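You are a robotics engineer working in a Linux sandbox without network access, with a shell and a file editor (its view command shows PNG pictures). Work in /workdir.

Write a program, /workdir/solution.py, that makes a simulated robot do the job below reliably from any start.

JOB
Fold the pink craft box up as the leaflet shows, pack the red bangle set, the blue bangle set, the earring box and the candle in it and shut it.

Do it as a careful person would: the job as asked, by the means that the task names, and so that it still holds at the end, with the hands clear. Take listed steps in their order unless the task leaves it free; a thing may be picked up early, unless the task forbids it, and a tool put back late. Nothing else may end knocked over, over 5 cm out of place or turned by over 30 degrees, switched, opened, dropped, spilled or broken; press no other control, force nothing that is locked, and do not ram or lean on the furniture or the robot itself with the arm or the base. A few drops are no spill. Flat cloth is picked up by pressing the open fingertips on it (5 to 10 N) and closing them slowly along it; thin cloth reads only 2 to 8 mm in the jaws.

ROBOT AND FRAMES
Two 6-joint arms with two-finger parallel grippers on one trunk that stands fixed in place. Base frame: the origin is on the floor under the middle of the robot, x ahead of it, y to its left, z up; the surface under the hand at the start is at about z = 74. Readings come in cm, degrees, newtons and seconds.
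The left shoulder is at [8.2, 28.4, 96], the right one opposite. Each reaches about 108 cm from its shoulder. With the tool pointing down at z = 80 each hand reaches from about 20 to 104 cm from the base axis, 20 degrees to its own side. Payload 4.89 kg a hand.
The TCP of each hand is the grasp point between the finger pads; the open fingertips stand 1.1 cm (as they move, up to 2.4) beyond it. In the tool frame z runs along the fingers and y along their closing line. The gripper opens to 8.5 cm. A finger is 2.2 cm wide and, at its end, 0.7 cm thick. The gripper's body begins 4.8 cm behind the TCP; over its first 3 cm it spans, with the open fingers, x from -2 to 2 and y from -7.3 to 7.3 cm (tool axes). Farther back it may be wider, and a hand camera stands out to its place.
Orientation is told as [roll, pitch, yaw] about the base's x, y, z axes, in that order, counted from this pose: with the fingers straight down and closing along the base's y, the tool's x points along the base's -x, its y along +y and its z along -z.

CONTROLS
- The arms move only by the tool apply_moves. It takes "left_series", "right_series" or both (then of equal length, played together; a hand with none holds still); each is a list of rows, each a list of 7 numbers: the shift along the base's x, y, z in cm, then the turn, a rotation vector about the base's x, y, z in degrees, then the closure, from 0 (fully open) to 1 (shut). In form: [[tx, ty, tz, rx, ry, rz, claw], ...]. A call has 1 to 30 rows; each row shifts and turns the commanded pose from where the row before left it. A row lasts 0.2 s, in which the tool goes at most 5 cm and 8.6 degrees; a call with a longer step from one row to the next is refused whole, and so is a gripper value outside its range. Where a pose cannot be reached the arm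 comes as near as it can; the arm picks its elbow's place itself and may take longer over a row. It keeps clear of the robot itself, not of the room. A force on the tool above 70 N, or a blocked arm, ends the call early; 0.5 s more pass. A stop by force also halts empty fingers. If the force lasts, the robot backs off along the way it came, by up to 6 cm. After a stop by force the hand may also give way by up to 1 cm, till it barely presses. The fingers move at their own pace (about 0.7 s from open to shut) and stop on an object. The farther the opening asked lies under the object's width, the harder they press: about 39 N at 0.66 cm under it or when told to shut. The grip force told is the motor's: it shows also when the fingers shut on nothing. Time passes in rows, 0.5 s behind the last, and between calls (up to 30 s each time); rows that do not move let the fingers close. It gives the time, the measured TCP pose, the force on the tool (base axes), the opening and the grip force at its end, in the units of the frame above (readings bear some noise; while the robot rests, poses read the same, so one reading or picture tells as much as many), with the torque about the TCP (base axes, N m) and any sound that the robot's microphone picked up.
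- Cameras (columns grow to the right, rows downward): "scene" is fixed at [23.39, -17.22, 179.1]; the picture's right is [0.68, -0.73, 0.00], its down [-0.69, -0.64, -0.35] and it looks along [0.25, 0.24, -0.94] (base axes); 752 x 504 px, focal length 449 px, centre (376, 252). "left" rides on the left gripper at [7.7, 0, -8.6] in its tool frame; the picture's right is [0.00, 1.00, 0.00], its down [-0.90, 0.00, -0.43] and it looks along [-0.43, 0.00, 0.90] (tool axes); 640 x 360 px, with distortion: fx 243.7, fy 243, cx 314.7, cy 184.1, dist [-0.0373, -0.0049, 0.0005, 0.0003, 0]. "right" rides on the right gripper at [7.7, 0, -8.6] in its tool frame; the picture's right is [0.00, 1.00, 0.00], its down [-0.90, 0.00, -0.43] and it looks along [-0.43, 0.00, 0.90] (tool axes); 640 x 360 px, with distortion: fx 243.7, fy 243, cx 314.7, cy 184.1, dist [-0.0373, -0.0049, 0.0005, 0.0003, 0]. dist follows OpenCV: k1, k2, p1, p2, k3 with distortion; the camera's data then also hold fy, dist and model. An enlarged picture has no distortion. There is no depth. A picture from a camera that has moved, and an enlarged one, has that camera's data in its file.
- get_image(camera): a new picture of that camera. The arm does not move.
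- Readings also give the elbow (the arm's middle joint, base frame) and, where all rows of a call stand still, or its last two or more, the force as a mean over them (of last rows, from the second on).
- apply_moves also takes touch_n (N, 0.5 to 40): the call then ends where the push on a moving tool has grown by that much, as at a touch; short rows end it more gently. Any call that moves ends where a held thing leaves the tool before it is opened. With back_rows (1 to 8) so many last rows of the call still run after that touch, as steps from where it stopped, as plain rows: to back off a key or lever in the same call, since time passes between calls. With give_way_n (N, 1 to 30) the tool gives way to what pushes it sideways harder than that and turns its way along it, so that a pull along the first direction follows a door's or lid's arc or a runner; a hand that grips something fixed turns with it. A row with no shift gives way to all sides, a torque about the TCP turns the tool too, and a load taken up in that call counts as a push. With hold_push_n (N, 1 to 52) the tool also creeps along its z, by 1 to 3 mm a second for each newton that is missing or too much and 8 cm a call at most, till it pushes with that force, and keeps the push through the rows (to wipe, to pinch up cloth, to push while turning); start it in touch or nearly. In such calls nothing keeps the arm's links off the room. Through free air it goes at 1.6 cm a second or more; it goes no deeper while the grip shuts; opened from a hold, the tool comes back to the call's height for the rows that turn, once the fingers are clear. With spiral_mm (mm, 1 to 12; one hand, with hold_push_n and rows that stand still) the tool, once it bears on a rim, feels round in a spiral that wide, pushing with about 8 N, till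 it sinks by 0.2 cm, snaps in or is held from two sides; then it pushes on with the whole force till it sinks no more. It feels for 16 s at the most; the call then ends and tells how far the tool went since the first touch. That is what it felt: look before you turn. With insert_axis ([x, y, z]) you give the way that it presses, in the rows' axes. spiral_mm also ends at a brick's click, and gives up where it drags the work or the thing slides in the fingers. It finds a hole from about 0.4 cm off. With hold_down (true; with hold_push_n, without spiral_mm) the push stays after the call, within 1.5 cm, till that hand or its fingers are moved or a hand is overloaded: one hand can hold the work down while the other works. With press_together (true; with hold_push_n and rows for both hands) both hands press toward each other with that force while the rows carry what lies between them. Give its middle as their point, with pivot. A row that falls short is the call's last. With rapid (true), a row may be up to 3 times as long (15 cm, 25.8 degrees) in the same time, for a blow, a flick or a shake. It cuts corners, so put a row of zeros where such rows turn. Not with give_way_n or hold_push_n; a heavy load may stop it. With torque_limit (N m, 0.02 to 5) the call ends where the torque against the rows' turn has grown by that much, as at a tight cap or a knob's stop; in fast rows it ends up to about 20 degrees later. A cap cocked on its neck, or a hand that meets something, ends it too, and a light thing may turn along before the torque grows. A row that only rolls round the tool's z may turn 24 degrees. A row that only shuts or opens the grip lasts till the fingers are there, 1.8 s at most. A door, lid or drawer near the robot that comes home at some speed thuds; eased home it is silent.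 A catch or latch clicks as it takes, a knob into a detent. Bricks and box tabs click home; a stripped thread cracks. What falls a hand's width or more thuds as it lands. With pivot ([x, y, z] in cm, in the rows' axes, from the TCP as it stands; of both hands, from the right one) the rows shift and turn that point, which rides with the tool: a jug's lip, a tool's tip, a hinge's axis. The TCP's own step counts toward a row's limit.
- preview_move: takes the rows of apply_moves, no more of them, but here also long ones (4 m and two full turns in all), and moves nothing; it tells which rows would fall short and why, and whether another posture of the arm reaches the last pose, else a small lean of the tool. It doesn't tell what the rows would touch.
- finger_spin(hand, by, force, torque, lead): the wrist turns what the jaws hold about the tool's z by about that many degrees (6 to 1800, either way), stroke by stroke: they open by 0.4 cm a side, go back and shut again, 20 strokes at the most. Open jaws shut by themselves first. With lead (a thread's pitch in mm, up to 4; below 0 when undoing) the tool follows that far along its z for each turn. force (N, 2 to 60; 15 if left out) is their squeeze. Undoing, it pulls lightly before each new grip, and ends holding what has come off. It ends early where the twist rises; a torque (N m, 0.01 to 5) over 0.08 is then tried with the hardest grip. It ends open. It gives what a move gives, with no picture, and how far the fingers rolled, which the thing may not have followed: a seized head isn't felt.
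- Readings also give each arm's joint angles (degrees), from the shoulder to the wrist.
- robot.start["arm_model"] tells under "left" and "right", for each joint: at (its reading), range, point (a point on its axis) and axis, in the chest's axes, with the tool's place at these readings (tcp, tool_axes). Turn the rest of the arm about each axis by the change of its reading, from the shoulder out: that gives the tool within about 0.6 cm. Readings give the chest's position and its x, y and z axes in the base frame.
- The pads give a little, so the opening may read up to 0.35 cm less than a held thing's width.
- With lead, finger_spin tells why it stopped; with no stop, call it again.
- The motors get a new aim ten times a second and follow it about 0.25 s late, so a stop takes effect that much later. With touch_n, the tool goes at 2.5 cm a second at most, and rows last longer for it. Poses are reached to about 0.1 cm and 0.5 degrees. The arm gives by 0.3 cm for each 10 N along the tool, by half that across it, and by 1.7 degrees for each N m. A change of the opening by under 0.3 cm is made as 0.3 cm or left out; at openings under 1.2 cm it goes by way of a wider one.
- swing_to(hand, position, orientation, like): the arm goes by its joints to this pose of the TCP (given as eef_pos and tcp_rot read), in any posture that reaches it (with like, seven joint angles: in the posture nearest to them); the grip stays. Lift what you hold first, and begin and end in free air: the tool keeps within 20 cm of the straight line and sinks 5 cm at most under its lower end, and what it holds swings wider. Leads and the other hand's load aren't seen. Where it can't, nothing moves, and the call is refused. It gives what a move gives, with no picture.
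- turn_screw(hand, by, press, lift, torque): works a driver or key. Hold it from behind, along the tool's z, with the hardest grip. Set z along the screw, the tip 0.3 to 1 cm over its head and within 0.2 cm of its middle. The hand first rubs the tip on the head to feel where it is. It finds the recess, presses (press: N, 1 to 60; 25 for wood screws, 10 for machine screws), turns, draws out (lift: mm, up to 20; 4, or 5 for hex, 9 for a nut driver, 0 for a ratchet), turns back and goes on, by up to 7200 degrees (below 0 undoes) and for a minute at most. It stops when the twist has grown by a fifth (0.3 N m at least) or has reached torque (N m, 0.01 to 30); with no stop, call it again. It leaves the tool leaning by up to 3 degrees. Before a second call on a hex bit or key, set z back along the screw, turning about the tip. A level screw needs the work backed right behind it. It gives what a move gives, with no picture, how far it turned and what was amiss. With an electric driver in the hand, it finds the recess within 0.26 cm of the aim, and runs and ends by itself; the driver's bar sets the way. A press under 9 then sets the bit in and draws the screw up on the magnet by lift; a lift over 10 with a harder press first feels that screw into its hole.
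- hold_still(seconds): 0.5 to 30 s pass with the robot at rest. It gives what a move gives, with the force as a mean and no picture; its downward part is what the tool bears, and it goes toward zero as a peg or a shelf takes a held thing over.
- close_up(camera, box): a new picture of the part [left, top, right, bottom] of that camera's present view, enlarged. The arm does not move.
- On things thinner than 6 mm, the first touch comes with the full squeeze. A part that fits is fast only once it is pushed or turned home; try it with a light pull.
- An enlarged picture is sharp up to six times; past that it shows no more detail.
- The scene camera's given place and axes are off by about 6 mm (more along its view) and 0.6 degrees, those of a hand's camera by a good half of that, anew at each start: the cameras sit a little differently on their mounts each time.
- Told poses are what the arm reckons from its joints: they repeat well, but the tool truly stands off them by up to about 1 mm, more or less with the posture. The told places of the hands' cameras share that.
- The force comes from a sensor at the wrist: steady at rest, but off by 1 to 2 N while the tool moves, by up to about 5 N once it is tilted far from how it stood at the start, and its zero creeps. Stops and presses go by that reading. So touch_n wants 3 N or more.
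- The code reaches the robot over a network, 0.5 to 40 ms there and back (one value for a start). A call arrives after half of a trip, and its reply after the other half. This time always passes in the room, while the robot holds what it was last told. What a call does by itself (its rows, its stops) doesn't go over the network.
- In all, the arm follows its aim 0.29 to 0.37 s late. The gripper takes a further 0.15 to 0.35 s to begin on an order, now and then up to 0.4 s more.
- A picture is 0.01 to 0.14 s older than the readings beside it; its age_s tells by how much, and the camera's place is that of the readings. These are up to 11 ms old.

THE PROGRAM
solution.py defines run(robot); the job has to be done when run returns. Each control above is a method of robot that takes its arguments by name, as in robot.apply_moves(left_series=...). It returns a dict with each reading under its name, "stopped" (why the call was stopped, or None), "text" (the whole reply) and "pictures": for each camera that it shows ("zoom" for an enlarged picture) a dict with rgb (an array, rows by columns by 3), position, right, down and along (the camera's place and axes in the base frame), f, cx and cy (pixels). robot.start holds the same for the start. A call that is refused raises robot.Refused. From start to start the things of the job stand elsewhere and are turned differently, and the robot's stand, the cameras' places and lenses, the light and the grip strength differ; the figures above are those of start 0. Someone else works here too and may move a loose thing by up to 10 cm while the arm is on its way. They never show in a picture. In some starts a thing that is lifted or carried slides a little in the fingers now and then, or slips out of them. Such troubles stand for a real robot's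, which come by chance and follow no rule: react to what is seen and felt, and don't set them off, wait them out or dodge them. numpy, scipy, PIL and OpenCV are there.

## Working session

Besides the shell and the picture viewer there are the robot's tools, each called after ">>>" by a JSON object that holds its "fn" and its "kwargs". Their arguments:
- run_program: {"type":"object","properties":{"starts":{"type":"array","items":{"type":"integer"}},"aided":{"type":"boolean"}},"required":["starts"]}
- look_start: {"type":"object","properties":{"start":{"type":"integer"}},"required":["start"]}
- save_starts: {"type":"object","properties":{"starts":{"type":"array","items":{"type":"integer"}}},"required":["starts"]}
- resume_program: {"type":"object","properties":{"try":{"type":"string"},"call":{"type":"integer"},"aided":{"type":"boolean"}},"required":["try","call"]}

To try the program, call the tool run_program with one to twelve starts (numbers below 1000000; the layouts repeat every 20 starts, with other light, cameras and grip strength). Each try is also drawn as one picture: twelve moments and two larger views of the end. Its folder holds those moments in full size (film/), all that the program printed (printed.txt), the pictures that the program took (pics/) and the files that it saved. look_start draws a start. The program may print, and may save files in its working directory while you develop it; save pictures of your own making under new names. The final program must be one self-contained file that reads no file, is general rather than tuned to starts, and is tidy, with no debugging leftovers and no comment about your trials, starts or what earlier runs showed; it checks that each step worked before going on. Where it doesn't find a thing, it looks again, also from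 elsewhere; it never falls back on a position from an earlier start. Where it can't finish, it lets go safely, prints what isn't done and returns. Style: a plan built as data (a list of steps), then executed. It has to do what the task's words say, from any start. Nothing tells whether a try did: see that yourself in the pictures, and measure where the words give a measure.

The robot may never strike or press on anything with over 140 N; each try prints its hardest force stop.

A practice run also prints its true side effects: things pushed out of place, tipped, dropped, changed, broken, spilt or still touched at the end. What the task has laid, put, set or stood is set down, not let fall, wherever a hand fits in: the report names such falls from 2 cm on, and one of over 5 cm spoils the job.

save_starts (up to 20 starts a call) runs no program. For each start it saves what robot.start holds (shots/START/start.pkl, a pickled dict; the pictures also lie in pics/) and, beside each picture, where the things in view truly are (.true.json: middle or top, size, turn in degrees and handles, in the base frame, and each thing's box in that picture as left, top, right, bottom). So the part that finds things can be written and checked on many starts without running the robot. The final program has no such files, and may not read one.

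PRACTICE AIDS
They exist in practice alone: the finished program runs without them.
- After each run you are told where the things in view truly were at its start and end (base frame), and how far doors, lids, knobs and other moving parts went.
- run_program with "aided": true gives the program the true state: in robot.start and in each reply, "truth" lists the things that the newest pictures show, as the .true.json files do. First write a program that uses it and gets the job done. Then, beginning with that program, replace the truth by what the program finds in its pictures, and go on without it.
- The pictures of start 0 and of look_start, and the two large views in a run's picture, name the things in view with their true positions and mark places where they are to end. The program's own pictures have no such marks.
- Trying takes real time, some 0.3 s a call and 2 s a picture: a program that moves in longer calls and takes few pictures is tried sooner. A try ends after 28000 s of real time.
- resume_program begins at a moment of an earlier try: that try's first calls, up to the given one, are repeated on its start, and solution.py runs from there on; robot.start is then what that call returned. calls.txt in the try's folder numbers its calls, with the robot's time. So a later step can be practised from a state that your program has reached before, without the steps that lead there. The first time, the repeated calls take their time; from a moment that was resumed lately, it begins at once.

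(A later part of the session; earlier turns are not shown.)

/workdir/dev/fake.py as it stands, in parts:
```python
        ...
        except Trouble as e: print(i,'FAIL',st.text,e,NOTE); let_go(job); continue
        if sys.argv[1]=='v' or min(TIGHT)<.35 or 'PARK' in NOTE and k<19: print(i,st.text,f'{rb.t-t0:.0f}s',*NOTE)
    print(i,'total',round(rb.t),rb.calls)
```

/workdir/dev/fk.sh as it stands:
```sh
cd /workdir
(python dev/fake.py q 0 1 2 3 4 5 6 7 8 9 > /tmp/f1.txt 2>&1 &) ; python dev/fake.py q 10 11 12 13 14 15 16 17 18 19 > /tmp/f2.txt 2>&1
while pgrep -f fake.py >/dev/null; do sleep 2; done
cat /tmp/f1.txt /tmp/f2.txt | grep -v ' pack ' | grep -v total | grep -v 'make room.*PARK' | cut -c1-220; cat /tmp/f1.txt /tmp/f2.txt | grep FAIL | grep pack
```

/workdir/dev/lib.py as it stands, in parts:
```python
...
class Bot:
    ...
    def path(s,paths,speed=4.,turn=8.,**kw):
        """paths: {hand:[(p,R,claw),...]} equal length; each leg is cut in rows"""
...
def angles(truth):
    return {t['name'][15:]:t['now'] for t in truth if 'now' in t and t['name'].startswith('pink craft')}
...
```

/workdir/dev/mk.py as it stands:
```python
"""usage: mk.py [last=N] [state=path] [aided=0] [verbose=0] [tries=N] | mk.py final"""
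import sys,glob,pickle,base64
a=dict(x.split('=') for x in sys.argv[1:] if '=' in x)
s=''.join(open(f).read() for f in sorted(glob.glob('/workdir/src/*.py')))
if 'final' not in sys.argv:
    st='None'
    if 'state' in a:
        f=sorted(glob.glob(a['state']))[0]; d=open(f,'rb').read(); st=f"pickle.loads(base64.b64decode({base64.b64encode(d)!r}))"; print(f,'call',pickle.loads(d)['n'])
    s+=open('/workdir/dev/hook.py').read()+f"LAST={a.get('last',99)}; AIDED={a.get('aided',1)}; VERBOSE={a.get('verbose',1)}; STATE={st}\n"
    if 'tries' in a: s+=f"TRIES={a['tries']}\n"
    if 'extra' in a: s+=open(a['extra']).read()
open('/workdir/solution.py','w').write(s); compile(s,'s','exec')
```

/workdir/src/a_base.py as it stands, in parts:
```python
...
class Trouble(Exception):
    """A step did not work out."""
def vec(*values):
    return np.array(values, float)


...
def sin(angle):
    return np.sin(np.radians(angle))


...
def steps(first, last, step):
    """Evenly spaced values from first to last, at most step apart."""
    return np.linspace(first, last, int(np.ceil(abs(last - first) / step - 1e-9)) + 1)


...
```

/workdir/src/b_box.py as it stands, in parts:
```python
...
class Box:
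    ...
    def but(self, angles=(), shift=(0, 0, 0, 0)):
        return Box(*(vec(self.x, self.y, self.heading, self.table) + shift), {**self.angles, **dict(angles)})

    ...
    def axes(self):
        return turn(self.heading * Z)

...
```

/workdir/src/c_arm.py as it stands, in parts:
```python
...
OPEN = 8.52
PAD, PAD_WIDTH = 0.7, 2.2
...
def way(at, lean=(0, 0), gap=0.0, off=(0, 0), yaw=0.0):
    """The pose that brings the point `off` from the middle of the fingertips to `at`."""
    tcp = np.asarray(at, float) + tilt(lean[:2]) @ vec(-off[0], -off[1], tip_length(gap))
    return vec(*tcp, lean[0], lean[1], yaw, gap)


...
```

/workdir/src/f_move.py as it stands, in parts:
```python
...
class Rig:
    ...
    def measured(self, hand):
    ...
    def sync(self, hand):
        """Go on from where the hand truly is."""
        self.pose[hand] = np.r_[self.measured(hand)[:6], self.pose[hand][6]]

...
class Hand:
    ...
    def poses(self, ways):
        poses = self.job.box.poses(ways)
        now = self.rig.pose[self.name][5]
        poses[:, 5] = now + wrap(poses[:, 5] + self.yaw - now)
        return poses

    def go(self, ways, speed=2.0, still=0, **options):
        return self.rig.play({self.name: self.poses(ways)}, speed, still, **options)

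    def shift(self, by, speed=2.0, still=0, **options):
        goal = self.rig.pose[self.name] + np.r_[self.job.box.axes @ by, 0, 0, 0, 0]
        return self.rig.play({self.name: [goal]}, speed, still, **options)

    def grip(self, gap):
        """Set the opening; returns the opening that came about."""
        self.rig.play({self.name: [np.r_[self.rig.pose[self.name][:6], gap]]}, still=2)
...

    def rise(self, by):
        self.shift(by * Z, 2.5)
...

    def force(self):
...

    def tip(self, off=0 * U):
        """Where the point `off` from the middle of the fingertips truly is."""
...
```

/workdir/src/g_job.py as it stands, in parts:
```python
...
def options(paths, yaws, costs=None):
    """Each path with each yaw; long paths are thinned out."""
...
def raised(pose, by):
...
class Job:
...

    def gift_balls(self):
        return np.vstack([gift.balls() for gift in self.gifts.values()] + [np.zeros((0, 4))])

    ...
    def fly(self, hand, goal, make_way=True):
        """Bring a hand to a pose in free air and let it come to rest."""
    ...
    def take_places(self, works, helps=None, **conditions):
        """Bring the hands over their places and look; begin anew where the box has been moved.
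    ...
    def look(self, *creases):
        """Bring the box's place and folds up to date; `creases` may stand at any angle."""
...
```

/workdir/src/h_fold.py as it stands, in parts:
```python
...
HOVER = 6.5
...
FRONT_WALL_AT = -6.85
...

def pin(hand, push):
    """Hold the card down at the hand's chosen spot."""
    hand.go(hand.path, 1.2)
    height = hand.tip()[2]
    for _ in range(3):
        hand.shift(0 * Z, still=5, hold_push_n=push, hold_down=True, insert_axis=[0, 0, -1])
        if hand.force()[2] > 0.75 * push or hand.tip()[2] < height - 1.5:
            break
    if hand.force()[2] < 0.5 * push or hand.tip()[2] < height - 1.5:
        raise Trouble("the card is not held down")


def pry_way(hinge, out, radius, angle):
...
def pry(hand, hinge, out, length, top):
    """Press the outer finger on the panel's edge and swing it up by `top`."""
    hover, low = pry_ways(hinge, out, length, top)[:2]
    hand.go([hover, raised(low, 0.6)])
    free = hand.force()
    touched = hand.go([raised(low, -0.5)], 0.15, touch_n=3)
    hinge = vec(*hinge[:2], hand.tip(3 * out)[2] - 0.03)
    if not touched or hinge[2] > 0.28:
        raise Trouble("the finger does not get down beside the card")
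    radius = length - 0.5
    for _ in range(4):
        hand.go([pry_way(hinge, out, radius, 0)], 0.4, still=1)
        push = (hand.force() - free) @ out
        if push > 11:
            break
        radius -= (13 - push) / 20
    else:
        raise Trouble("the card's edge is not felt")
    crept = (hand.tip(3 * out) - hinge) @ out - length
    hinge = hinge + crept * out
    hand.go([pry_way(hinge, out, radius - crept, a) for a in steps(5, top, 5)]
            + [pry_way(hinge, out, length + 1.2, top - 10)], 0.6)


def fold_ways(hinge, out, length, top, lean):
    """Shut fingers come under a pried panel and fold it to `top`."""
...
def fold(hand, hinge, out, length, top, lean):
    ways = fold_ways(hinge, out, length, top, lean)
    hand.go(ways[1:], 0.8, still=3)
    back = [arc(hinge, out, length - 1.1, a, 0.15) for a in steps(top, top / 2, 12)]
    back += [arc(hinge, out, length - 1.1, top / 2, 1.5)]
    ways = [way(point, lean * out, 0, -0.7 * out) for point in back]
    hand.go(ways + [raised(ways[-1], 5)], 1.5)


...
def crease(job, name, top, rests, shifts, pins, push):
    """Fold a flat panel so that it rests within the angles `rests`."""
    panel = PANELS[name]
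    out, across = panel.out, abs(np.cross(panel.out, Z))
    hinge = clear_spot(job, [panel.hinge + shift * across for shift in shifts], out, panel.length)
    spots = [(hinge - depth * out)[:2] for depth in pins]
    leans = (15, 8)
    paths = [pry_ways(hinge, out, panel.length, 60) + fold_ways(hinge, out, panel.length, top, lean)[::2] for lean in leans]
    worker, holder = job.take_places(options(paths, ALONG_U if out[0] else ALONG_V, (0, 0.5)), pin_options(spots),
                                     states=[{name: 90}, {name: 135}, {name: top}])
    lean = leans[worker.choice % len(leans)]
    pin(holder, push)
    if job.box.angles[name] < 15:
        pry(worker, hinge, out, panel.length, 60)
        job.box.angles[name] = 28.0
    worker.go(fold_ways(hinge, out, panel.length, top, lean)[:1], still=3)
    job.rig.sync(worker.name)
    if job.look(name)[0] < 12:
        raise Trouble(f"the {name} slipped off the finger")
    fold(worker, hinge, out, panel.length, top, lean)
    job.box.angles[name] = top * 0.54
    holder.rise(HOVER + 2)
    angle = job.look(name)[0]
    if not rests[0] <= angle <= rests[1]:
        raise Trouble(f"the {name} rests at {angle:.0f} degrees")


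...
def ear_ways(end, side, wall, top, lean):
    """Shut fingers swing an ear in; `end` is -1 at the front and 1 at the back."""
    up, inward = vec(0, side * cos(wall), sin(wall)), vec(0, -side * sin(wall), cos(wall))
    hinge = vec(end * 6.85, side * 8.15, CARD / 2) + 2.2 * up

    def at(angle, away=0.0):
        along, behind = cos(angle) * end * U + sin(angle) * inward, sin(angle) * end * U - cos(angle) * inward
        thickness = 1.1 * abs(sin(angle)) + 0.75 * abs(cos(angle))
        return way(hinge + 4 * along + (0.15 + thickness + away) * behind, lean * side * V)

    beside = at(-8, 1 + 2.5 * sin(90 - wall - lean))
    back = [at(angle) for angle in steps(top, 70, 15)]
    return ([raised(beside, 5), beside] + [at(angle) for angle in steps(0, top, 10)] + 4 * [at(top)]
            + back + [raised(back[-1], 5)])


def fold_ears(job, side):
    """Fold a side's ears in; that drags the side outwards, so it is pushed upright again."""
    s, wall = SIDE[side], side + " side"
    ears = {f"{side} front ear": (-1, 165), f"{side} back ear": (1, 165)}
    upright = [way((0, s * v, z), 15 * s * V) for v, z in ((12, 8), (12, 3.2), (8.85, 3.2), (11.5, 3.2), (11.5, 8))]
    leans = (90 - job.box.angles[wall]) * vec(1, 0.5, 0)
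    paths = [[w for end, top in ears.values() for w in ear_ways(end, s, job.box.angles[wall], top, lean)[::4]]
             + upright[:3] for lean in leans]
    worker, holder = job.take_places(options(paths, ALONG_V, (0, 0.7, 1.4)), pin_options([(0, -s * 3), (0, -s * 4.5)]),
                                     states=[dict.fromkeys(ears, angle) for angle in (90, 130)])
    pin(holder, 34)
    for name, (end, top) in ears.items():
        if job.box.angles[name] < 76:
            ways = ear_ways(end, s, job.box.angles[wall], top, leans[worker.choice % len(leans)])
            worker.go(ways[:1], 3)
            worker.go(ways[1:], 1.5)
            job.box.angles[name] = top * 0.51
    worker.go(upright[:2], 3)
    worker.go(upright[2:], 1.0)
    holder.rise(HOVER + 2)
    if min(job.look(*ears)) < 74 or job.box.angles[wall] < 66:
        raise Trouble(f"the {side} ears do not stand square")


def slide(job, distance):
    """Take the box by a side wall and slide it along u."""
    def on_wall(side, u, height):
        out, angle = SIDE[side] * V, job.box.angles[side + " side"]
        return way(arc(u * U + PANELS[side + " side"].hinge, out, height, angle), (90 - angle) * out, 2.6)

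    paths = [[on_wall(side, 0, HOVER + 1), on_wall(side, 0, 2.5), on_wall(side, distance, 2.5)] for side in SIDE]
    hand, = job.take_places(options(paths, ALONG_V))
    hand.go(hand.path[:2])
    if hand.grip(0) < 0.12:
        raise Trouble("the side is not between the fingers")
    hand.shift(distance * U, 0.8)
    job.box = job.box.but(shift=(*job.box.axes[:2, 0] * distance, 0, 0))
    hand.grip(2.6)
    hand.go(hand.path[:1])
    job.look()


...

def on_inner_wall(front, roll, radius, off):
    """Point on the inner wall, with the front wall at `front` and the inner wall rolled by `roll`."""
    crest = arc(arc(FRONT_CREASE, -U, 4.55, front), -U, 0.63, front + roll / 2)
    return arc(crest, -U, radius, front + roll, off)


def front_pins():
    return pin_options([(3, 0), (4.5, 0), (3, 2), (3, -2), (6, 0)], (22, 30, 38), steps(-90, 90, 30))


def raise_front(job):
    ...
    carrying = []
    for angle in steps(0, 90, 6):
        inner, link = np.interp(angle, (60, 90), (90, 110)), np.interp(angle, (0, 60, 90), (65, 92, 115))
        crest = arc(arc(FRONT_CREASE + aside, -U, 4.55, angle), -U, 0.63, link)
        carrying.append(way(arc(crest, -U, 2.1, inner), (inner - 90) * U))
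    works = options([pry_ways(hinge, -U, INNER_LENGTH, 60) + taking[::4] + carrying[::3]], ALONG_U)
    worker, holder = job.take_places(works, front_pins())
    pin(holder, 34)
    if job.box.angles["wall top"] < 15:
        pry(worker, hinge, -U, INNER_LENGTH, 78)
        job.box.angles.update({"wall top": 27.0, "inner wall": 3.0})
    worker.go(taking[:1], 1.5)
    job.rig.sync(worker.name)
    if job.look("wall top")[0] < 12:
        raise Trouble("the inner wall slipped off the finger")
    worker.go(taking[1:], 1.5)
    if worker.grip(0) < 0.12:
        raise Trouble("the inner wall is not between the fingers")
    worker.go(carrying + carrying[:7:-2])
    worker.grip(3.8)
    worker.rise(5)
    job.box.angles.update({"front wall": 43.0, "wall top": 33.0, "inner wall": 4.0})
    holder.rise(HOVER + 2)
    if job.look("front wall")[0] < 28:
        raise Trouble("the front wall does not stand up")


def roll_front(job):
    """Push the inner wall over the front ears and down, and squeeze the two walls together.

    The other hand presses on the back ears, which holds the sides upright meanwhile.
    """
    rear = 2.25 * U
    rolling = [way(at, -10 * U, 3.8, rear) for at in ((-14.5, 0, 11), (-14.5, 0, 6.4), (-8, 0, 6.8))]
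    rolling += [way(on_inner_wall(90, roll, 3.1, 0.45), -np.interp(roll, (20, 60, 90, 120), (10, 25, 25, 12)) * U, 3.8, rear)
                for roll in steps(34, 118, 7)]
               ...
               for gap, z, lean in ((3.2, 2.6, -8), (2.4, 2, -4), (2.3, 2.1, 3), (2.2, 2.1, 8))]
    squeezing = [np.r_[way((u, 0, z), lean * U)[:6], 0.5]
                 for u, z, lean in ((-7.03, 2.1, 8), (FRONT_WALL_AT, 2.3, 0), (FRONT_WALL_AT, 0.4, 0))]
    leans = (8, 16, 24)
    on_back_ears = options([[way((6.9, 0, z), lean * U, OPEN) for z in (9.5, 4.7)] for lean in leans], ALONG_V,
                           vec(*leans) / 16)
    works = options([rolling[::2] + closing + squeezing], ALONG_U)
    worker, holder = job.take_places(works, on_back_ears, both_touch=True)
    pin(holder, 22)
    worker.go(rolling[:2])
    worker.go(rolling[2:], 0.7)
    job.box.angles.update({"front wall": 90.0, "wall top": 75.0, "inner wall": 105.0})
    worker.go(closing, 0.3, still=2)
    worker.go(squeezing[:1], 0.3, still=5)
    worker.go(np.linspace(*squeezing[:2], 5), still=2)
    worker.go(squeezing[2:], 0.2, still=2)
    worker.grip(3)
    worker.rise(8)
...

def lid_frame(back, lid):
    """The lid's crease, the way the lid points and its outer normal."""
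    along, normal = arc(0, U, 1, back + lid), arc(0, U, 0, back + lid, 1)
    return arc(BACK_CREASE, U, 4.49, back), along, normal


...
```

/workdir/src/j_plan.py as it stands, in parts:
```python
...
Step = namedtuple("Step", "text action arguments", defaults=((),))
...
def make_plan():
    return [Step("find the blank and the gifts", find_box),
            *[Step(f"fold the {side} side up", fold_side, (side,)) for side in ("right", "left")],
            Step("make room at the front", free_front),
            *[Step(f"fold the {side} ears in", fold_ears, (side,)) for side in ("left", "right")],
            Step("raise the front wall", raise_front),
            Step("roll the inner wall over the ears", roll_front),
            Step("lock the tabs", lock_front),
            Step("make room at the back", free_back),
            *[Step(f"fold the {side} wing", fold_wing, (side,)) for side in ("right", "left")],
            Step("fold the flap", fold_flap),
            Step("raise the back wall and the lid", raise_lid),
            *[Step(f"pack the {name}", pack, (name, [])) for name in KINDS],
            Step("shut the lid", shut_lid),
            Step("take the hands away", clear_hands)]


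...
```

View /tmp/m.png

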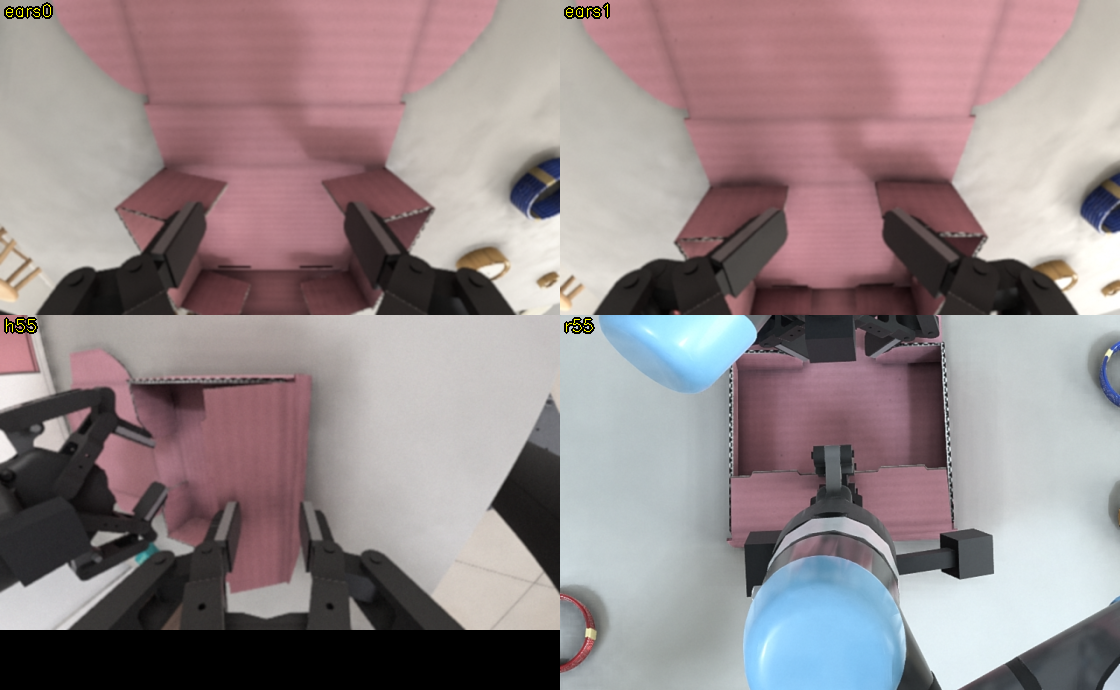

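```bash
cd /workdir && python - <<'EOF'
s=open('src/h_fold.py').read()
s=s.replace('''def pin(hand, push):
    """Hold the card down at the hand's chosen spot."""
    hand.go(hand.path, 1.2)
    height = hand.tip()[2]
    for _ in range(3):
        hand.shift(0 * Z, still=5, hold_push_n=push, hold_down=True, insert_axis=[0, 0, -1])
        if hand.force()[2] > 0.75 * push or hand.tip()[2] < height - 1.5:
            break
    if hand.force()[2] < 0.5 * push or hand.tip()[2] < height - 1.5:
''','''def pin(hand, push, give=1.5):
    """Hold the card down at the hand's chosen spot, where it may give by so much."""
    hand.go(hand.path, 1.2)
    lowest = hand.tip()[2] - give
    for _ in range(3):
        hand.shift(0 * Z, still=5, hold_push_n=push, hold_down=True, insert_axis=[0, 0, -1])
        if hand.force()[2] > 0.75 * push or hand.tip()[2] < lowest:
            break
    if hand.force()[2] < 0.5 * push or hand.tip()[2] < lowest:
''')
s=s.replace("    pin(holder, 22)\n","    pin(holder, 22, give=3)\n")
s=s.replace('''    crept = (hand.tip(3 * out) - hinge) @ out - length
    hinge = hinge + crept * out
    hand.go([pry_way(hinge, out, radius - crept, a) for a in steps(5, top, 5)]
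''','''    crept = (hand.tip(3 * out) - hinge) @ out - length
    hand.job.move_box(crept * out)
    hand.go([pry_way(hinge, out, radius - crept, a) for a in steps(5, top, 5)]
''')
s=s.replace('''    worker.go(fold_ways(hinge, out, panel.length, top, lean)[:1], still=3)
    job.rig.sync(worker.name)
    if job.look(name)[0] < 12:
        raise Trouble(f"the {name} slipped off the finger")
''','')
s=s.replace('''    ways = fold_ways(hinge, out, length, top, lean)
    hand.go(ways[1:], 0.8, still=3)
''','''    ways = fold_ways(hinge, out, length, top, lean)
    hand.go(ways[:1], still=2)
    hand.go(ways[1:], 0.8, still=3)
''')
s=s.replace('''    worker.go(taking[:1], 1.5)
    job.rig.sync(worker.name)
    if job.look("wall top")[0] < 12:
        raise Trouble("the inner wall slipped off the finger")
    worker.go(taking[1:], 1.5)
''','''    worker.go(taking, 1.5)
''')
s=s.replace("    job.box = job.box.but(shift=(*job.box.axes[:2, 0] * distance, 0, 0))\n","    job.move_box(distance * U)\n")
s=s.replace("CARD / 2) + 2.2 * up","CARD / 2) + 1.3 * up").replace("hinge + 4 * along + (0.15 + thickness","hinge + 4.3 * along + (0.15 + thickness")
s=s.replace("1 + 2.5 * sin(90 - wall - lean)","1 + 3 * sin(90 - wall - lean)").replace("[raised(beside, 5), beside]","[raised(beside, 6), beside]").replace("+ back + [raised(back[-1], 5)])","+ back + [raised(back[-1], 5.5)])")
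s=s.replace('(-1, 165), f"{side} back ear": (1, 165)}','(-1, 160), f"{side} back ear": (1, 160)}')
s=s.replace('''job.box.angles.update({"wall top": 27.0, "inner wall": 3.0})''','''job.box.angles.update({"wall top": 15.0, "inner wall": 15.0})''')
s=s.replace('''    if job.box.angles["wall top"] < 15:
''','''    if job.box.angles["wall top"] + job.box.angles["inner wall"] < 15:
''')
s=s.replace('''{"front wall": 43.0, "wall top": 33.0, "inner wall": 4.0}''','''{"front wall": 42.0, "wall top": 18.0, "inner wall": 17.0}''')
open('src/h_fold.py','w').write(s)
s=open('src/g_job.py').read()
s=s.replace('''    def gift_balls(self):''','''    def move_box(self, by):
        self.box = self.box.but(shift=(*(self.box.axes @ by)[:2], 0, 0))

    def gift_balls(self):''')
open('src/g_job.py','w').write(s)
EOF
python dev/fake.py q 17 | grep -v ' pack ' | cut -c1-200;  python dev/mk.py tries=1
```

```text
17 total 449 188
```

>>> {"fn": "run_program", "kwargs": {"starts": [3,14,17], "aided": true}}

```text
start 3: the program ran to its end; ended at 271 s after 152 calls; force stops 0; side effects: none; picture: runs/034_start3/film.png
truly, at the start (base frame, cm): pink craft box middle [38.8, 6.6, 74.1], turned -105.0 degrees; bangle set middle [34.2, 27.6, 74.9], turned -141.0 degrees; pink craft box inside top [39.0, 6.5, 74.3], turned -105.0 degrees; bangle set middle [44.4, -16.6, 74.9], turned -22.0 degrees; earring box middle [60.4, 20.3, 74.9], turned 67.0 degrees; candle middle [32.7, -16.4, 74.9], turned -57.0 degrees; pink craft box left back ear middle [50.5, 14.2, 74.1], turned to 0.0 degrees (shut 90.0, open 0.0); pink craft box left lid wing middle [59.2, 10.8, 74.1], turned to 0.0 degrees (shut 90.0, open 0.0); pink craft box left side middle [41.5, 16.6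, 74.1], turned to 0.0 degrees (shut 90.0, open 0.0); pink craft box right lid wing middle [54.3, -7.3, 74.1], turned to 0.0 degrees (shut 90.0, open 0.0); pearl coil middle [55.6, -33.4, 74.5], turned 170.0 degrees; pink craft box lid flap middle [64.7, -0.4, 74.1], turned to 0.0 degrees (shut 90.0, open 0.0); pink craft box right back ear middle [45.2, -5.9, 74.1], turned to 0.0 degrees (shut 90.0, open 0.0); pearl coil middle [49.0, -33.4, 74.5], turned 40.0 degrees; pink craft box lid middle [56.5, 1.8, 74.1], turned to -0.0 degrees (shut 90.0, open 0.0); pink craft box left front ear middle [32.2, 19.1, 74.1], turned to -0.0 degrees (shut 90.0, open 0.0)
truly, at the end (base frame, cm): pink craft box middle [40.0, 6.5, 74.2], turned -105.0 degrees; bangle set middle [34.2, 27.6, 74.9], turned -141.0 degrees; pink craft box inside top [40.1, 6.5, 74.3], turned -105.0 degrees; bangle set middle [44.4, -16.6, 74.9], turned -22.0 degrees; earring box middle [60.4, 20.3, 74.9], turned 67.0 degrees; candle middle [32.7, -16.4, 74.9], turned -57.0 degrees; pink craft box inner wall middle [32.2, 8.6, 79.3], turned to 73.9 degrees (shut 90.0, open 0.0); pink craft box front wall middle [31.7, 8.8, 75.9], turned to 51.7 degrees (shut 90.0, open 0.0); pink craft box right front ear middle [31.5, 2.5, 77.1], turned to 83.1 degrees (shut 90.0, open 0.0); pink craft box left front ear middle [34.7, 14.3, 77.1], turned to 83.5 degrees (shut 90.0, open 0.0); pink craft box right back ear middle [45.2, -1.5, 77.0], turned to 82.8 degrees (shut 90.0, open 0.0); pink craft box left back ear middle [48.6, 10.8, 77.0], turned to 80.7 degrees (shut 90.0, open 0.0); pink craft box back wall middle [49.1, 4.1, 74.2], turned to -0.0 degrees (shut 90.0, open 0.0); pink craft box right side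 middle [37.7, -2.0, 76.3], turned to 73.4 degrees (shut 90.0, open 0.0); pink craft box left side middle [42.3, 15.0, 76.3], turned to 73.4 degrees (shut 90.0, open 0.0); pink craft box lid middle [57.7, 1.7, 74.1], turned to 0.0 degrees (shut 90.0, open 0.0)
truly, parts that move: pink craft box left back ear turns from 90 (shut) to 0 (open) degrees: 0 at the start, -8.4 to 127.3 on the way, 80.7 at the end; pink craft box left lid wing turns from 90 (shut) to 0 (open) degrees: 0 at the start, 0 to 0 on the way, -0 at the end; pink craft box left side turns from 90 (shut) to 0 (open) degrees: 0 at the start, 0 to 138.7 on the way, 73.4 at the end; pink craft box right lid wing turns from 90 (shut) to 0 (open) degrees: 0 at the start, 0 to 0 on the way, -0 at the end; pink craft box lid flap turns from 90 (shut) to 0 (open) degrees: 0 at the start, 0 to 0 on the way, 0 at the end; pink craft box right back ear turns from 90 (shut) to 0 (open) degrees: 0 at the start, -9 to 126.9 on the way, 82.8 at the end; pink craft box lid turns from 90 (shut) to 0 (open) degrees: -0 at the start, -0.2 to -0 on the way, 0 at the end; pink craft box left front ear turns from 90 (shut) to 0 (open) degrees: -0 at the start, -8.4 to 128.7 on the way, 83.5 at the end
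roll the inner wall over the ears: the front wall springs open again
Not done: roll the inner wall over the ears; lock the tabs; make room at the back; fold the right wing; fold the left wing; fold the flap; raise the back wall and the lid; pack the red bangle set; pack the blue bangle set; pack the earring box; pack the candle; shut the lid; take the hands away

start 14: the program ran to its end; ended at 256 s after 139 calls; force stops 0; side effects: none; picture: runs/034_start14/film.png
truly, at the start (base frame, cm): pink craft box middle [44.6, 8.8, 74.1], turned -129.0 degrees; bangle set middle [31.4, 25.5, 74.9], turned -123.0 degrees; pink craft box inside top [44.7, 8.7, 74.3], turned -129.0 degrees; bangle set middle [53.5, -24.3, 74.9], turned -10.0 degrees; earring box middle [52.2, 26.5, 74.9], turned -78.0 degrees; candle middle [34.9, -19.0, 74.9], turned 169.0 degrees; pink craft box lid flap middle [65.4, -8.0, 74.1], turned to 0.0 degrees (shut 90.0, open 0.0); pink craft box right lid wing middle [53.1, -10.2, 74.1], turned to 0.0 degrees (shut 90.0, open 0.0); pink craft box left side middle [51.1, 16.9, 74.1], turned to 0.0 degrees (shut 90.0, open 0.0); pink craft box lid middle [58.8, -2.7, 74.1], turned to 0.0 degrees (shut 90.0, open 0.0); pink craft box left front ear middle [43.6, 23.0, 74.1], turned to -0.0 degrees (shut 90.0, open 0.0); pearl coil middle [55.6, -33.4, 74.5], turned 170.0 degrees; pink craft box left back ear middle [58.4, 11.0, 74.1], turned to 0.0 degrees (shut 90.0, open 0.0); pink craft box right back ear middle [45.3, -5.2, 74.1], turned to 0.0 degrees (shut 90.0, open 0.0); pink craft box left lid wing middle [64.9, 4.4, 74.1], turned to 0.0 degrees (shut 90.0, open 0.0); pearl coil middle [49.0, -33.4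, 74.5], turned 40.0 degrees
truly, at the end (base frame, cm): pink craft box middle [44.7, 8.9, 74.1], turned -129.0 degrees; bangle set middle [31.4, 25.5, 74.9], turned -123.0 degrees; pink craft box inside top [44.8, 8.8, 74.3], turned -129.0 degrees; bangle set middle [53.5, -24.3, 74.9], turned -10.0 degrees; earring box middle [52.2, 26.5, 74.9], turned -78.0 degrees; candle middle [34.9, -19.0, 74.9], turned 169.0 degrees; pink craft box inner wall middle [38.5, 14.0, 79.3], turned to 69.3 degrees (shut 90.0, open 0.0); pink craft box wall top middle [36.9, 15.2, 78.0], turned to 33.1 degrees (shut 90.0, open 0.0); pink craft box front wall middle [38.0, 14.3, 75.9], turned to 52.0 degrees (shut 90.0, open 0.0); pink craft box left back ear middle [54.3, 9.3, 77.0], turned to 81.3 degrees (shut 90.0, open 0.0); pink craft box right back ear middle [46.2, -0.5, 77.0], turned to 83.2 degrees (shut 90.0, open 0.0); pink craft box right front ear middle [35.3, 8.7, 77.1], turned to 83.7 degrees (shut 90.0, open 0.0); pink craft box left front ear middle [42.9, 18.2, 77.1], turned to 82.5 degrees (shut 90.0, open 0.0); pink craft box back wall middle [52.0, 3.0, 74.2], turned to 0.0 degrees (shut 90.0, open 0.0); pink craft box right side middle [39.1, 2.1, 76.3], turned to 73.6 degrees (shut 90.0, open 0.0); pink craft box left side middle [50.2, 15.8, 76.3], turned to 73.2 degrees (shut 90.0, open 0.0)
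truly, parts that move: pink craft box lid flap turns from 90 (shut) to 0 (open) degrees: 0 at the start, 0 to 0 on the way, 0 at the end; pink craft box right lid wing turns from 90 (shut) to 0 (open) degrees: 0 at the start, 0 to 0 on the way, -0 at the end; pink craft box left side turns from 90 (shut) to 0 (open) degrees: 0 at the start, 0 to 138.7 on the way, 73.2 at the end; pink craft box lid turns from 90 (shut) to 0 (open) degrees: 0 at the start, -0.3 to 0 on the way, -0.1 at the end; pink craft box left front ear turns from 90 (shut) to 0 (open) degrees: -0 at the start, -8.2 to 125.9 on the way, 82.5 at the end; pink craft box left back ear turns from 90 (shut) to 0 (open) degrees: 0 at the start, -8.2 to 125.9 on the way, 81.3 at the end; pink craft box right back ear turns from 90 (shut) to 0 (open) degrees: 0 at the start, -10.7 to 127.3 on the way, 83.2 at the end; pink craft box left lid wing turns from 90 (shut) to 0 (open) degrees: 0 at the start, 0 to 0 on the way, -0 at the end
roll the inner wall over the ears: the front wall springs open again
Not done: roll the inner wall over the ears; lock the tabs; make room at the back; fold the right wing; fold the left wing; fold the flap; raise the back wall and the lid; pack the red bangle set; pack the blue bangle set; pack the earring box; pack the candle; shut the lid; take the hands away

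start 17: the program ran to its end; ended at 250 s after 143 calls; force stops 1, the hardest at 70 N; side effects: craft box inner is still touched; picture: runs/034_start17/film.png
truly, at the start (base frame, cm): pink craft box middle [37.4, -8.1, 74.1], turned -110.0 degrees; bangle set middle [31.6, 13.9, 74.9], turned -52.0 degrees; pink craft box inside top [37.6, -8.2, 74.3], turned -110.0 degrees; bangle set middle [36.2, -28.9, 74.9], turned 6.0 degrees; earring box middle [50.7, 11.0, 74.9], turned -63.0 degrees; candle middle [50.7, -39.5, 74.9], turned -81.0 degrees; pearl coil middle [50.6, -48.4, 74.5], turned 170.0 degrees; pearl coil middle [44.0, -48.4, 74.5], turned 40.0 degrees; pink craft box right lid wing middle [51.7, -23.3, 74.1], turned to 0.0 degrees (shut 90.0, open 0.0); pearl coil middle [50.6, -55.0, 74.5], turned -80.0 degrees; pearl coil middle [37.4, -48.4, 74.5], turned 110.0 degrees; pearl coil middle [44.0, -55.0, 74.5], turned -150.0 degrees; pink craft box right back ear middle [42.7, -21.1, 74.1], turned to 0.0 degrees (shut 90.0, open 0.0); pink craft box left back ear middle [49.8, -1.5, 74.1], turned to 0.0 degrees (shut 90.0, open 0.0); pearl coil middle [37.4, -55.0, 74.5], turned 5.0 degrees; pink craft box lid flap middle [62.6, -17.2, 74.1], turned to 0.0 degrees (shut 90.0, open 0.0)
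truly, at the end (base frame, cm): pink craft box middle [41.1, -9.4, 74.2], turned -110.0 degrees; bangle set middle [31.6, 13.9, 74.9], turned -52.0 degrees; pink craft box inside top [41.3, -9.4, 74.3], turned -110.0 degrees; bangle set middle [36.2, -28.9, 74.9], turned 6.0 degrees; earring box middle [50.7, 11.0, 74.9], turned -63.0 degrees; candle middle [50.7, -39.5, 74.9], turned -81.0 degrees; pink craft box inner wall middle [33.2, -6.5, 80.7], turned to 47.0 degrees (shut 90.0, open 0.0); pink craft box wall top middle [32.3, -6.2, 78.5], turned to 8.8 degrees (shut 90.0, open 0.0); pink craft box front wall middle [33.4, -6.6, 76.2], turned to 62.3 degrees (shut 90.0, open 0.0); pink craft box left back ear middle [50.0, -5.6, 77.1], turned to 84.3 degrees (shut 90.0, open 0.0); pink craft box right back ear middle [45.7, -17.9, 77.1], turned to 82.3 degrees (shut 90.0, open 0.0); pink craft box left front ear middle [36.6, -1.1, 77.3], turned to 84.3 degrees (shut 90.0, open 0.0); pink craft box right front ear middle [32.2, -12.8, 77.2], turned to 81.8 degrees (shut 90.0, open 0.0); pink craft box back wall middle [50.0, -12.6, 74.1], turned to -0.0 degrees (shut 90.0, open 0.0); pink craft box left side middle [44.2, -1.0, 76.3], turned to 69.5 degrees (shut 90.0, open 0.0); pink craft box right side middle [38.1, -17.8, 76.3], turned to 70.3 degrees (shut 90.0, open 0.0)
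truly, parts that move: pink craft box right lid wing turns from 90 (shut) to 0 (open) degrees: 0 at the start, 0 to 0 on the way, 0 at the end; pink craft box right back ear turns from 90 (shut) to 0 (open) degrees: 0 at the start, -13.4 to 128.7 on the way, 82.3 at the end; pink craft box left back ear turns from 90 (shut) to 0 (open) degrees: 0 at the start, -8.5 to 129.3 on the way, 84.3 at the end; pink craft box lid flap turns from 90 (shut) to 0 (open) degrees: 0 at the start, 0 to 0 on the way, 0 at the end; pink craft box right side turns from 90 (shut) to 0 (open) degrees: 0 at the start, 0 to 141.2 on the way, 70.3 at the end; pink craft box back wall turns from 90 (shut) to 0 (open) degrees: -0 at the start, -0 to 1.2 on the way, -0 at the end; pink craft box left side turns from 90 (shut) to 0 (open) degrees: 0 at the start, 0 to 138.8 on the way, 69.5 at the end; pink craft box left lid wing turns from 90 (shut) to 0 (open) degrees: 0 at the start, 0 to 0 on the way, 0 at the end
roll the inner wall over the ears: stopped in row 7 (left hand): the force on the tool passed its limit at 70 N (the readings are from after the stop)
Not done: roll the inner wall over the ears; lock the tabs; make room at the back; fold the right wing; fold the left wing; fold the flap; raise the back wall and the lid; pack the red bangle set; pack the blue bangle set; pack the earring box; pack the candle; shut the lid; take the hands away
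```

```bash
cd /workdir && for s in 3 17; do sed -n '/STEP 7/,$p' runs/034_start$s/log.txt | cut -c1-170; done; sed -n '/STEP 6/,/STEP 7/p' runs/034_start17/log.txt | tail -11| cut -c1-170; sed -n '9,40p' runs/019_start5/printed.txt | cut -c1-150; grep -h "pos\|F " runs/021_start5/printed.txt | head -0
```

```text
[130 235s] STEP 7 roll the inner wall over the ears real 396
[130 235s]  plan l [-17.1    0.    12.81 -10.    -0.   -90.     3.8 ] r [  7.19   0.    10.51  16.     0.   180.     8.52] 0.0s
[131 237s]    mv l 3 [-17.07   0.05  12.76] F [-0.05  0.19  0.1 ] w 3.8 0.0
[132 239s]    mv r 5 [ 7.25  0.06 10.52] F [-0.62  0.76  1.7 ] w 8.51 0.1
[135 239s]  look [] [ 40.33   6.34 -15.25] err [-0.05  0.    0.06] fw=41/43 wt=18/8 iw=17/26 ls=69/70 lfe=84/84 lbe=84/83 rs=72/73 rfe=83/83 rbe=83/83
[136 241s]    mv r 6 [ 7.2  -0.    5.86] F [0.01 0.73 5.8 ] w 8.55 0.8
[137 243s]    mv r 6 [ 7.28 -0.    4.36] F [0.27 0.9  9.1 ] w 8.82 0.3
[138 245s]    mv r 6 [7.33 0.12 4.1 ] F [ 0.4   0.42 21.5 ] w 8.82 0.1
[139 246s]    mv l 4 [-17.11  -0.08   8.23] F [-0.4  -0.42 -0.3 ] w 3.8 0.0
[140 252s]    mv l 26 [-6.26 -0.04  5.83] F [-1.46  0.43  2.4 ] w 3.8 0.2
[141 255s]    mv l 10 [-6.2  -0.06  4.43] F [1.26 1.07 1.8 ] w 2.28 1.5
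[142 257s]    mv l 7 [-6.49 -0.06  4.59] F [ 4.11 -0.64  2.3 ] w 1.56 21.7
[143 260s]    mv l 7 [-6.81 -0.05  4.69] F [-0.24 -0.27  0.1 ] w 1.06 16.3
[144 263s]    mv l 12 [-6.92 -0.09  3.4 ] F [-6.44 -0.72 16.3 ] w 0.91 11.7
[145 265s]    mv l 3 [-6.92 -0.1   3.44] F [0.92 0.04 1.3 ] w 3.0 0.7
[146 266s]    mv l 4 [-6.78 -0.05 10.83] F [-0.6  -0.47 -0.1 ] w 2.96 0.1
[147 268s]    mv r 4 [ 7.13 -0.11 10.98] F [-0.05  1.33  1.2 ] w 8.51 0.1
[150 268s]  look ['fw'] [ 40.01   6.47 -15.18] err [-0.05  0.06  0.  ] fw=47/52 wt=69/29 iw=105/74 ls=73/73 lfe=83/84 lbe=81/81 rs=74/73 rfe=81/83 rbe=83/83
[150 268s] TROUBLE the front wall springs open again
[151 270s]    mv l 2 [-6.5  -0.07 13.81] F [-0.36 -0.2  -0.1 ] w 2.96 0.0
[152 271s]    mv r 2 [ 7.5  -0.12 13.96] F [-0.91  0.69  1.8 ] w 8.51 0.1
[152 271s] END real 472
[130 226s] STEP 7 roll the inner wall over the ears real 393
[130 226s]  plan l [-17.1    0.    12.81 -10.    -0.   -90.     3.8 ] r [  7.33   0.    10.46  24.     0.   180.     8.52] 0.0s
[131 228s]    mv l 3 [-17.07  -0.05  12.79] F [ 0.52 -0.88 -0.8 ] w 3.81 0.2
[132 231s]    mv r 14 [ 7.32 -0.06 10.41] F [-2.01  0.88 -0.1 ] w 8.5 0.0
[135 231s]  look [] [ 39.98  -8.82 -19.56] err [-0.06 -0.11  0.11] fw=41/43 wt=19/7 iw=17/27 ls=70/68 lfe=85 lbe=86/84 rs=72/73 rfe=82/82 rbe=84/82
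[136 233s]    mv r 6 [7.38 0.02 5.76] F [-0.81  0.77  4.9 ] w 8.64 0.5
[137 235s]    mv r 6 [7.45 0.01 4.44] F [-1.29 -0.25 12.3 ] w 8.75 0.1
[138 237s]    mv r 6 [7.49 0.09 4.11] F [-0.91  1.06 19.4 ] w 8.79 0.0
[139 238s]    mv l 4 [-17.09   0.01   8.15] F [ 0.43 -0.91 -0.3 ] w 3.81 0.0
[140 245s]    mv l 26 [-5.81 -0.06  7.28] F [ 8.54  3.14 32.6 ] w 4.27 13.4
[141 247s] STOP stopped in row 7 (left hand): the force on the tool passed its limit at 70 N (the readings are from after the 
[141 247s]    mv l 10 [-5.52 -0.12  7.12] F [-1.4  -1.13  0.9 ] w 2.48 4.9
[141 247s] TROUBLE stopped in row 7 (left hand): the force on the tool passed its limit at 70 N (the readings are from after the stop)
[142 248s]    mv l 2 [-5.47 -0.1  11.06] F [-0.53 -0.3  -1.2 ] w 2.31 0.9
[143 250s]    mv r 4 [ 7.39 -0.01  9.97] F [-1.68  0.25  0.2 ] w 8.5 0.0
[143 250s] END real 441
[119 204s]    mv l 5 [-13.66   0.03   2.04] F [-9.19  1.08  0.4 ] w 6.19 5.2
[120 206s]    mv l 2 [-13.56  -0.     2.01] F [-13.11   0.75   1.1 ] w 6.26 7.0
[121 210s]    mv l 20 [-11.28   0.01   7.47] F [ 0.52 -0.56 -1.2 ] w 6.05 0.1
[122 215s]    mv l 20 [-12.13  -0.03   5.  ] F [-1.89  1.13 -0.4 ] w 1.65 1.1
[123 217s]    mv l 3 [-12.27   0.02   5.05] F [-5.14 -0.77  0.3 ] w 0.28 23.5
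[124 222s]    mv l 22 [-9.82  0.02  8.88] F [ 1.33 -0.16 -3.3 ] w 0.32 24.4
[125 224s]    mv l 3 [-9.86  0.02  8.9 ] F [-0.24 -0.51 -0.4 ] w 3.81 0.1
[126 225s]    mv l 3 [-9.86  0.05 13.91] F [-0.18 -0.38 -1.1 ] w 3.81 0.2
[127 226s]    mv r 4 [ 6.99 -0.74  9.95] F [-3.13  1.64 -0.5 ] w 0.0 23.3
[130 226s]  look ['fw'] [ 39.91  -8.91 -19.5 ] err [-0.03  0.    0.07] fw=40/43 wt=19/7 iw=19/27 ls=68/68 lfe=85/84 lbe=85/84 rs=73/73 rfe=88/82 rbe=83/82
[130 226s] STEP 7 roll the inner wall over the ears real 393
    right t 211.0 pos [42.91 -9.73 82.55] cmd [42.88 -9.68 82.58] F [-0.7, -1.2, 0.8]  w 3.8
r55 {'inner wall': 7.0, 'wall top': 48.3, 'back wall': 0.6, 'Rback ear': 88.8, 'Lback ear': 90.8, 'front wall': 85.7, 'Rfront ear': 90.5, 'Lfront ear'
    right t 212.5 pos [43.76 -9.62 81.13] cmd [43.71 -9.61 81.07] F [-0.1, -1.7, 3.2]  w 3.84
r83 {'wall top': 65.2, 'inner wall': 11.2, 'back wall': 0.6, 'front wall': 87.1, 'Rback ear': 88.6, 'Lback ear': 90.7, 'Rfront ear': 90.5, 'Lfront ear
    right t 214.2 pos [44.13 -9.58 79.78] cmd [44.05 -9.58 79.64] F [0.6, -2.5, 4.3]  w 3.84
r118 {'wall top': 81.2, 'inner wall': 28.3, 'front wall': 87.3, 'back wall': 0.6, 'Rback ear': 88.6, 'Lback ear': 90.7, 'Rfront ear': 90.5, 'Lfront ea
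    right t 216.5 pos [44.29 -9.58 79.29] cmd [44.37 -9.56 79.1 ] F [-3.0, -0.6, 6.1] [-2.98, -0.93, 6.78] w 3.19
      {'wall top': 83.5, 'inner wall': 42.3, 'front wall': 87.4, 'back wall': 0.6, 'right back ear': 88.6, 'left back ear': 90.7, 'right front ear': 9
    right t 219.5 pos [44.13 -9.56 78.5 ] cmd [44.13 -9.58 78.43] F [-1.8, -0.6, 1.9] [-1.46, -0.65, 2.1] w 2.39
      {'wall top': 86.8, 'inner wall': 62.5, 'front wall': 88.3, 'right back ear': 88.6, 'left front ear': 89.6, 'left back ear': 90.8, 'left side': 9
    right t 222.7 pos [43.95 -9.57 78.33] cmd [43.9  -9.59 77.99] F [-2.1, -2.2, 9.7] [-2.24, -2.14, 9.99] w 1.81
      {'wall top': 87.4, 'inner wall': 75.6, 'front wall': 88.5, 'right back ear': 88.8, 'left front ear': 89.6, 'left back ear': 90.9, 'left side': 9
    right t 225.5 pos [43.85 -9.58 78.34] cmd [43.5  -9.63 77.89] F [4.6, 0.9, 10.0] [5.0, 0.96, 10.11] w 1.6
      {'wall top': 81.1, 'inner wall': 85.5, 'front wall': 88.5, 'right back ear': 88.8, 'left front ear': 89.6, 'left back ear': 90.9, 'left side': 9
end {'back wall': 0.7, 'Rback ear': 88.6, 'Lback ear': 90.5, 'wall top': 77.5, 'inner wall': 48.6, 'front wall': 88.4, 'Rside': 91.8, 'Lfront ear': 89
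end2 {'inner wall': 46.9, 'wall top': 50.3, 'Lback ear': 92.5, 'Rback ear': 90.8, 'front wall': 51.0, 'Lfront ear': 89.6, 'Lside': 71.1, 'Rside': 71.2
```

```bash
cd /workdir && python - <<'EOF'
s=open('src/h_fold.py').read()
a=s.index('def on_inner_wall'); b=s.index('def front_pins')
s=s[:a]+s[b:]
a=s.index('def roll_front'); b=s.index('def lid_frame')
s=s[:a]+'''def rolling_ways(s):
    """The far finger pushes the inner wall over and down while the near one backs the front wall.

    Returns the ways for rolling, closing in and squeezing, on the box's side `s`.
    """
    keys = vec((-13, 11, -15, 5.2), (-13, 6.7, -20, 5.2), (-8, 6.8, -32, 5.2), (-4.2, 6.7, -32, 5.2),
               (-3.7, 6, -28, 4), (-3.6, 5.2, -22, 3.9), (-3.7, 4, -12, 3.8))
    rolling = [way((u, 3 * s, z), (lean, 10 * s), gap, (gap + PAD) / 2 * U) for u, z, lean, gap in keys]
    closing = [way((-7.32 - 2.6 * max(sin(lean), 0), 3 * s, z), (lean, 10 * s), gap, -gap / 2 * U)
               for z, lean, gap in ((2.6, -8, 3.2), (2, -4, 2.4), (2.1, 3, 2.3), (2.1, 8, 2.2))]
    squeezing = [np.r_[way((u, 3 * s, z), (lean, 10 * s))[:6], 0.3] for u, z, lean in ((-7.03, 2.1, 8), (FRONT_WALL_AT, 2, 0))]
    return rolling, closing, squeezing


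def lock_front(job):
    """Roll the inner wall down over the front ears and press till its tabs click into their slots.

    The second hand first holds the sides upright by the back ears, then presses on the wall.
    """
    def helping(s, lean, yaw):
        return ([way((6.9, 0, z), lean * U, OPEN, yaw=yaw) for z in (9.5, 4.7)]
                + [way((-6.6, -5.5 * s, z), -25 * s * V, yaw=90 * s) for z in (8, 5.8)])

    sides = (1, -1)
    works = options([np.vstack(rolling_ways(s)) - 90 * s * np.eye(7)[5] for s in sides], [0])
    helps = [(s, lean, yaw) for s in sides for lean in (8, 16, 24) for yaw in (0, 180 * s)]
    worker, helper = job.take_places(works, options([helping(*h) for h in helps], [0], [h[1] / 16 for h in helps]),
                                     both_touch=True)
    rolling, closing, squeezing = rolling_ways(sides[worker.choice])
    pin(helper, 22, give=3)
    worker.go(rolling[:2])
    worker.go(rolling[2:4], 1.0, still=1)
    worker.go(rolling[4:], 0.35)
    job.box.angles.update({"front wall": 90.0, "wall top": 70.0, "inner wall": 110.0})
    job.rig.heard = ""
    worker.go(closing, 0.3, still=2)
    worker.go(squeezing[:1], 0.3, still=5)
    worker.go(np.linspace(*squeezing, 5), still=2)
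    if job.rig.measured(worker.name)[6] > 1.5:
        raise Trouble("the inner wall does not come down")
    helper.rise(HOVER + 1)
    job.fly(helper.name, helper.poses(helper.path[2])[0], make_way=False)
    helper.go(helper.path[3:], 1.0)
    for _ in range(8):
        helper.shift(-0.4 * Z, 0.2, still=2)
        if job.rig.heard.count("click") > 1 or helper.force()[2] > 52:
            break
    worker.grip(2.5)
    helper.rise(7)
    worker.rise(7)
    job.box.angles.update({"front wall": 90.0, "wall top": 90.0, "inner wall": 90.0})
    if job.look("front wall")[0] < 80 or job.rig.heard.count("click") < 2:
        raise Trouble("the tabs did not click home")


'''+s[b:]
s=s.replace("    hand.go(hand.path, 1.2)\n    lowest","    hand.go(hand.path[:2], 1.2)\n    lowest")
open('src/h_fold.py','w').write(s)
s=open('src/j_plan.py').read()
s=s.replace('''            Step("roll the inner wall over the ears", roll_front),
            Step("lock the tabs", lock_front),
''','''            Step("roll the inner wall over the ears and lock its tabs", lock_front),
''')
open('src/j_plan.py','w').write(s)
EOF
sed -i 's/and k<19/and k<18/' dev/fake.py; bash dev/fk.sh; ls runs/034_start17/state*; python dev/mk.py tries=1 state='runs/034_start17/state7_*'
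```

```text
10 roll the inner wall over the ears and lock its tabs 37s l [-16.4   3.3 -15.   10.  -90. ] r [ 7.3  0.  24.   0.   0. ] cl [9.  0.1 9.  9.  1.9] ap 2.8 0.1s
14 FAIL roll the inner wall over the ears and lock its tabs there is no room for the hands []
14 FAIL raise the back wall and the lid there is no room for the hands []
14 FAIL shut the lid there is no room for the hands []
16 roll the inner wall over the ears and lock its tabs 29s l [-16.4   3.3 -15.   10.  -90. ] r [  7.   0.   8.   0. 180.] cl [1.1 9.  9.  9.  1.9] ap 3.7 0.1s
18 FAIL roll the inner wall over the ears and lock its tabs there is no room for the hands []
18 FAIL raise the back wall and the lid there is no room for the hands []
18 FAIL shut the lid there is no room for the hands []
18 FAIL pack the red bangle set no free way for the right hand ['r [-16.5  13.2   0.    0.    0. ] cl [9.  3.9 9.  9.  2.7] ap 99.0 0.0s', 'PARK']
runs/034_start17/state0_0.pkl
runs/034_start17/state1_21.pkl
runs/034_start17/state2_40.pkl
runs/034_start17/state3_59.pkl
runs/034_start17/state4_71.pkl
runs/034_start17/state5_90.pkl
runs/034_start17/state6_109.pkl
runs/034_start17/state7_130.pkl
runs/034_start17/state7_130.pkl call 130
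```

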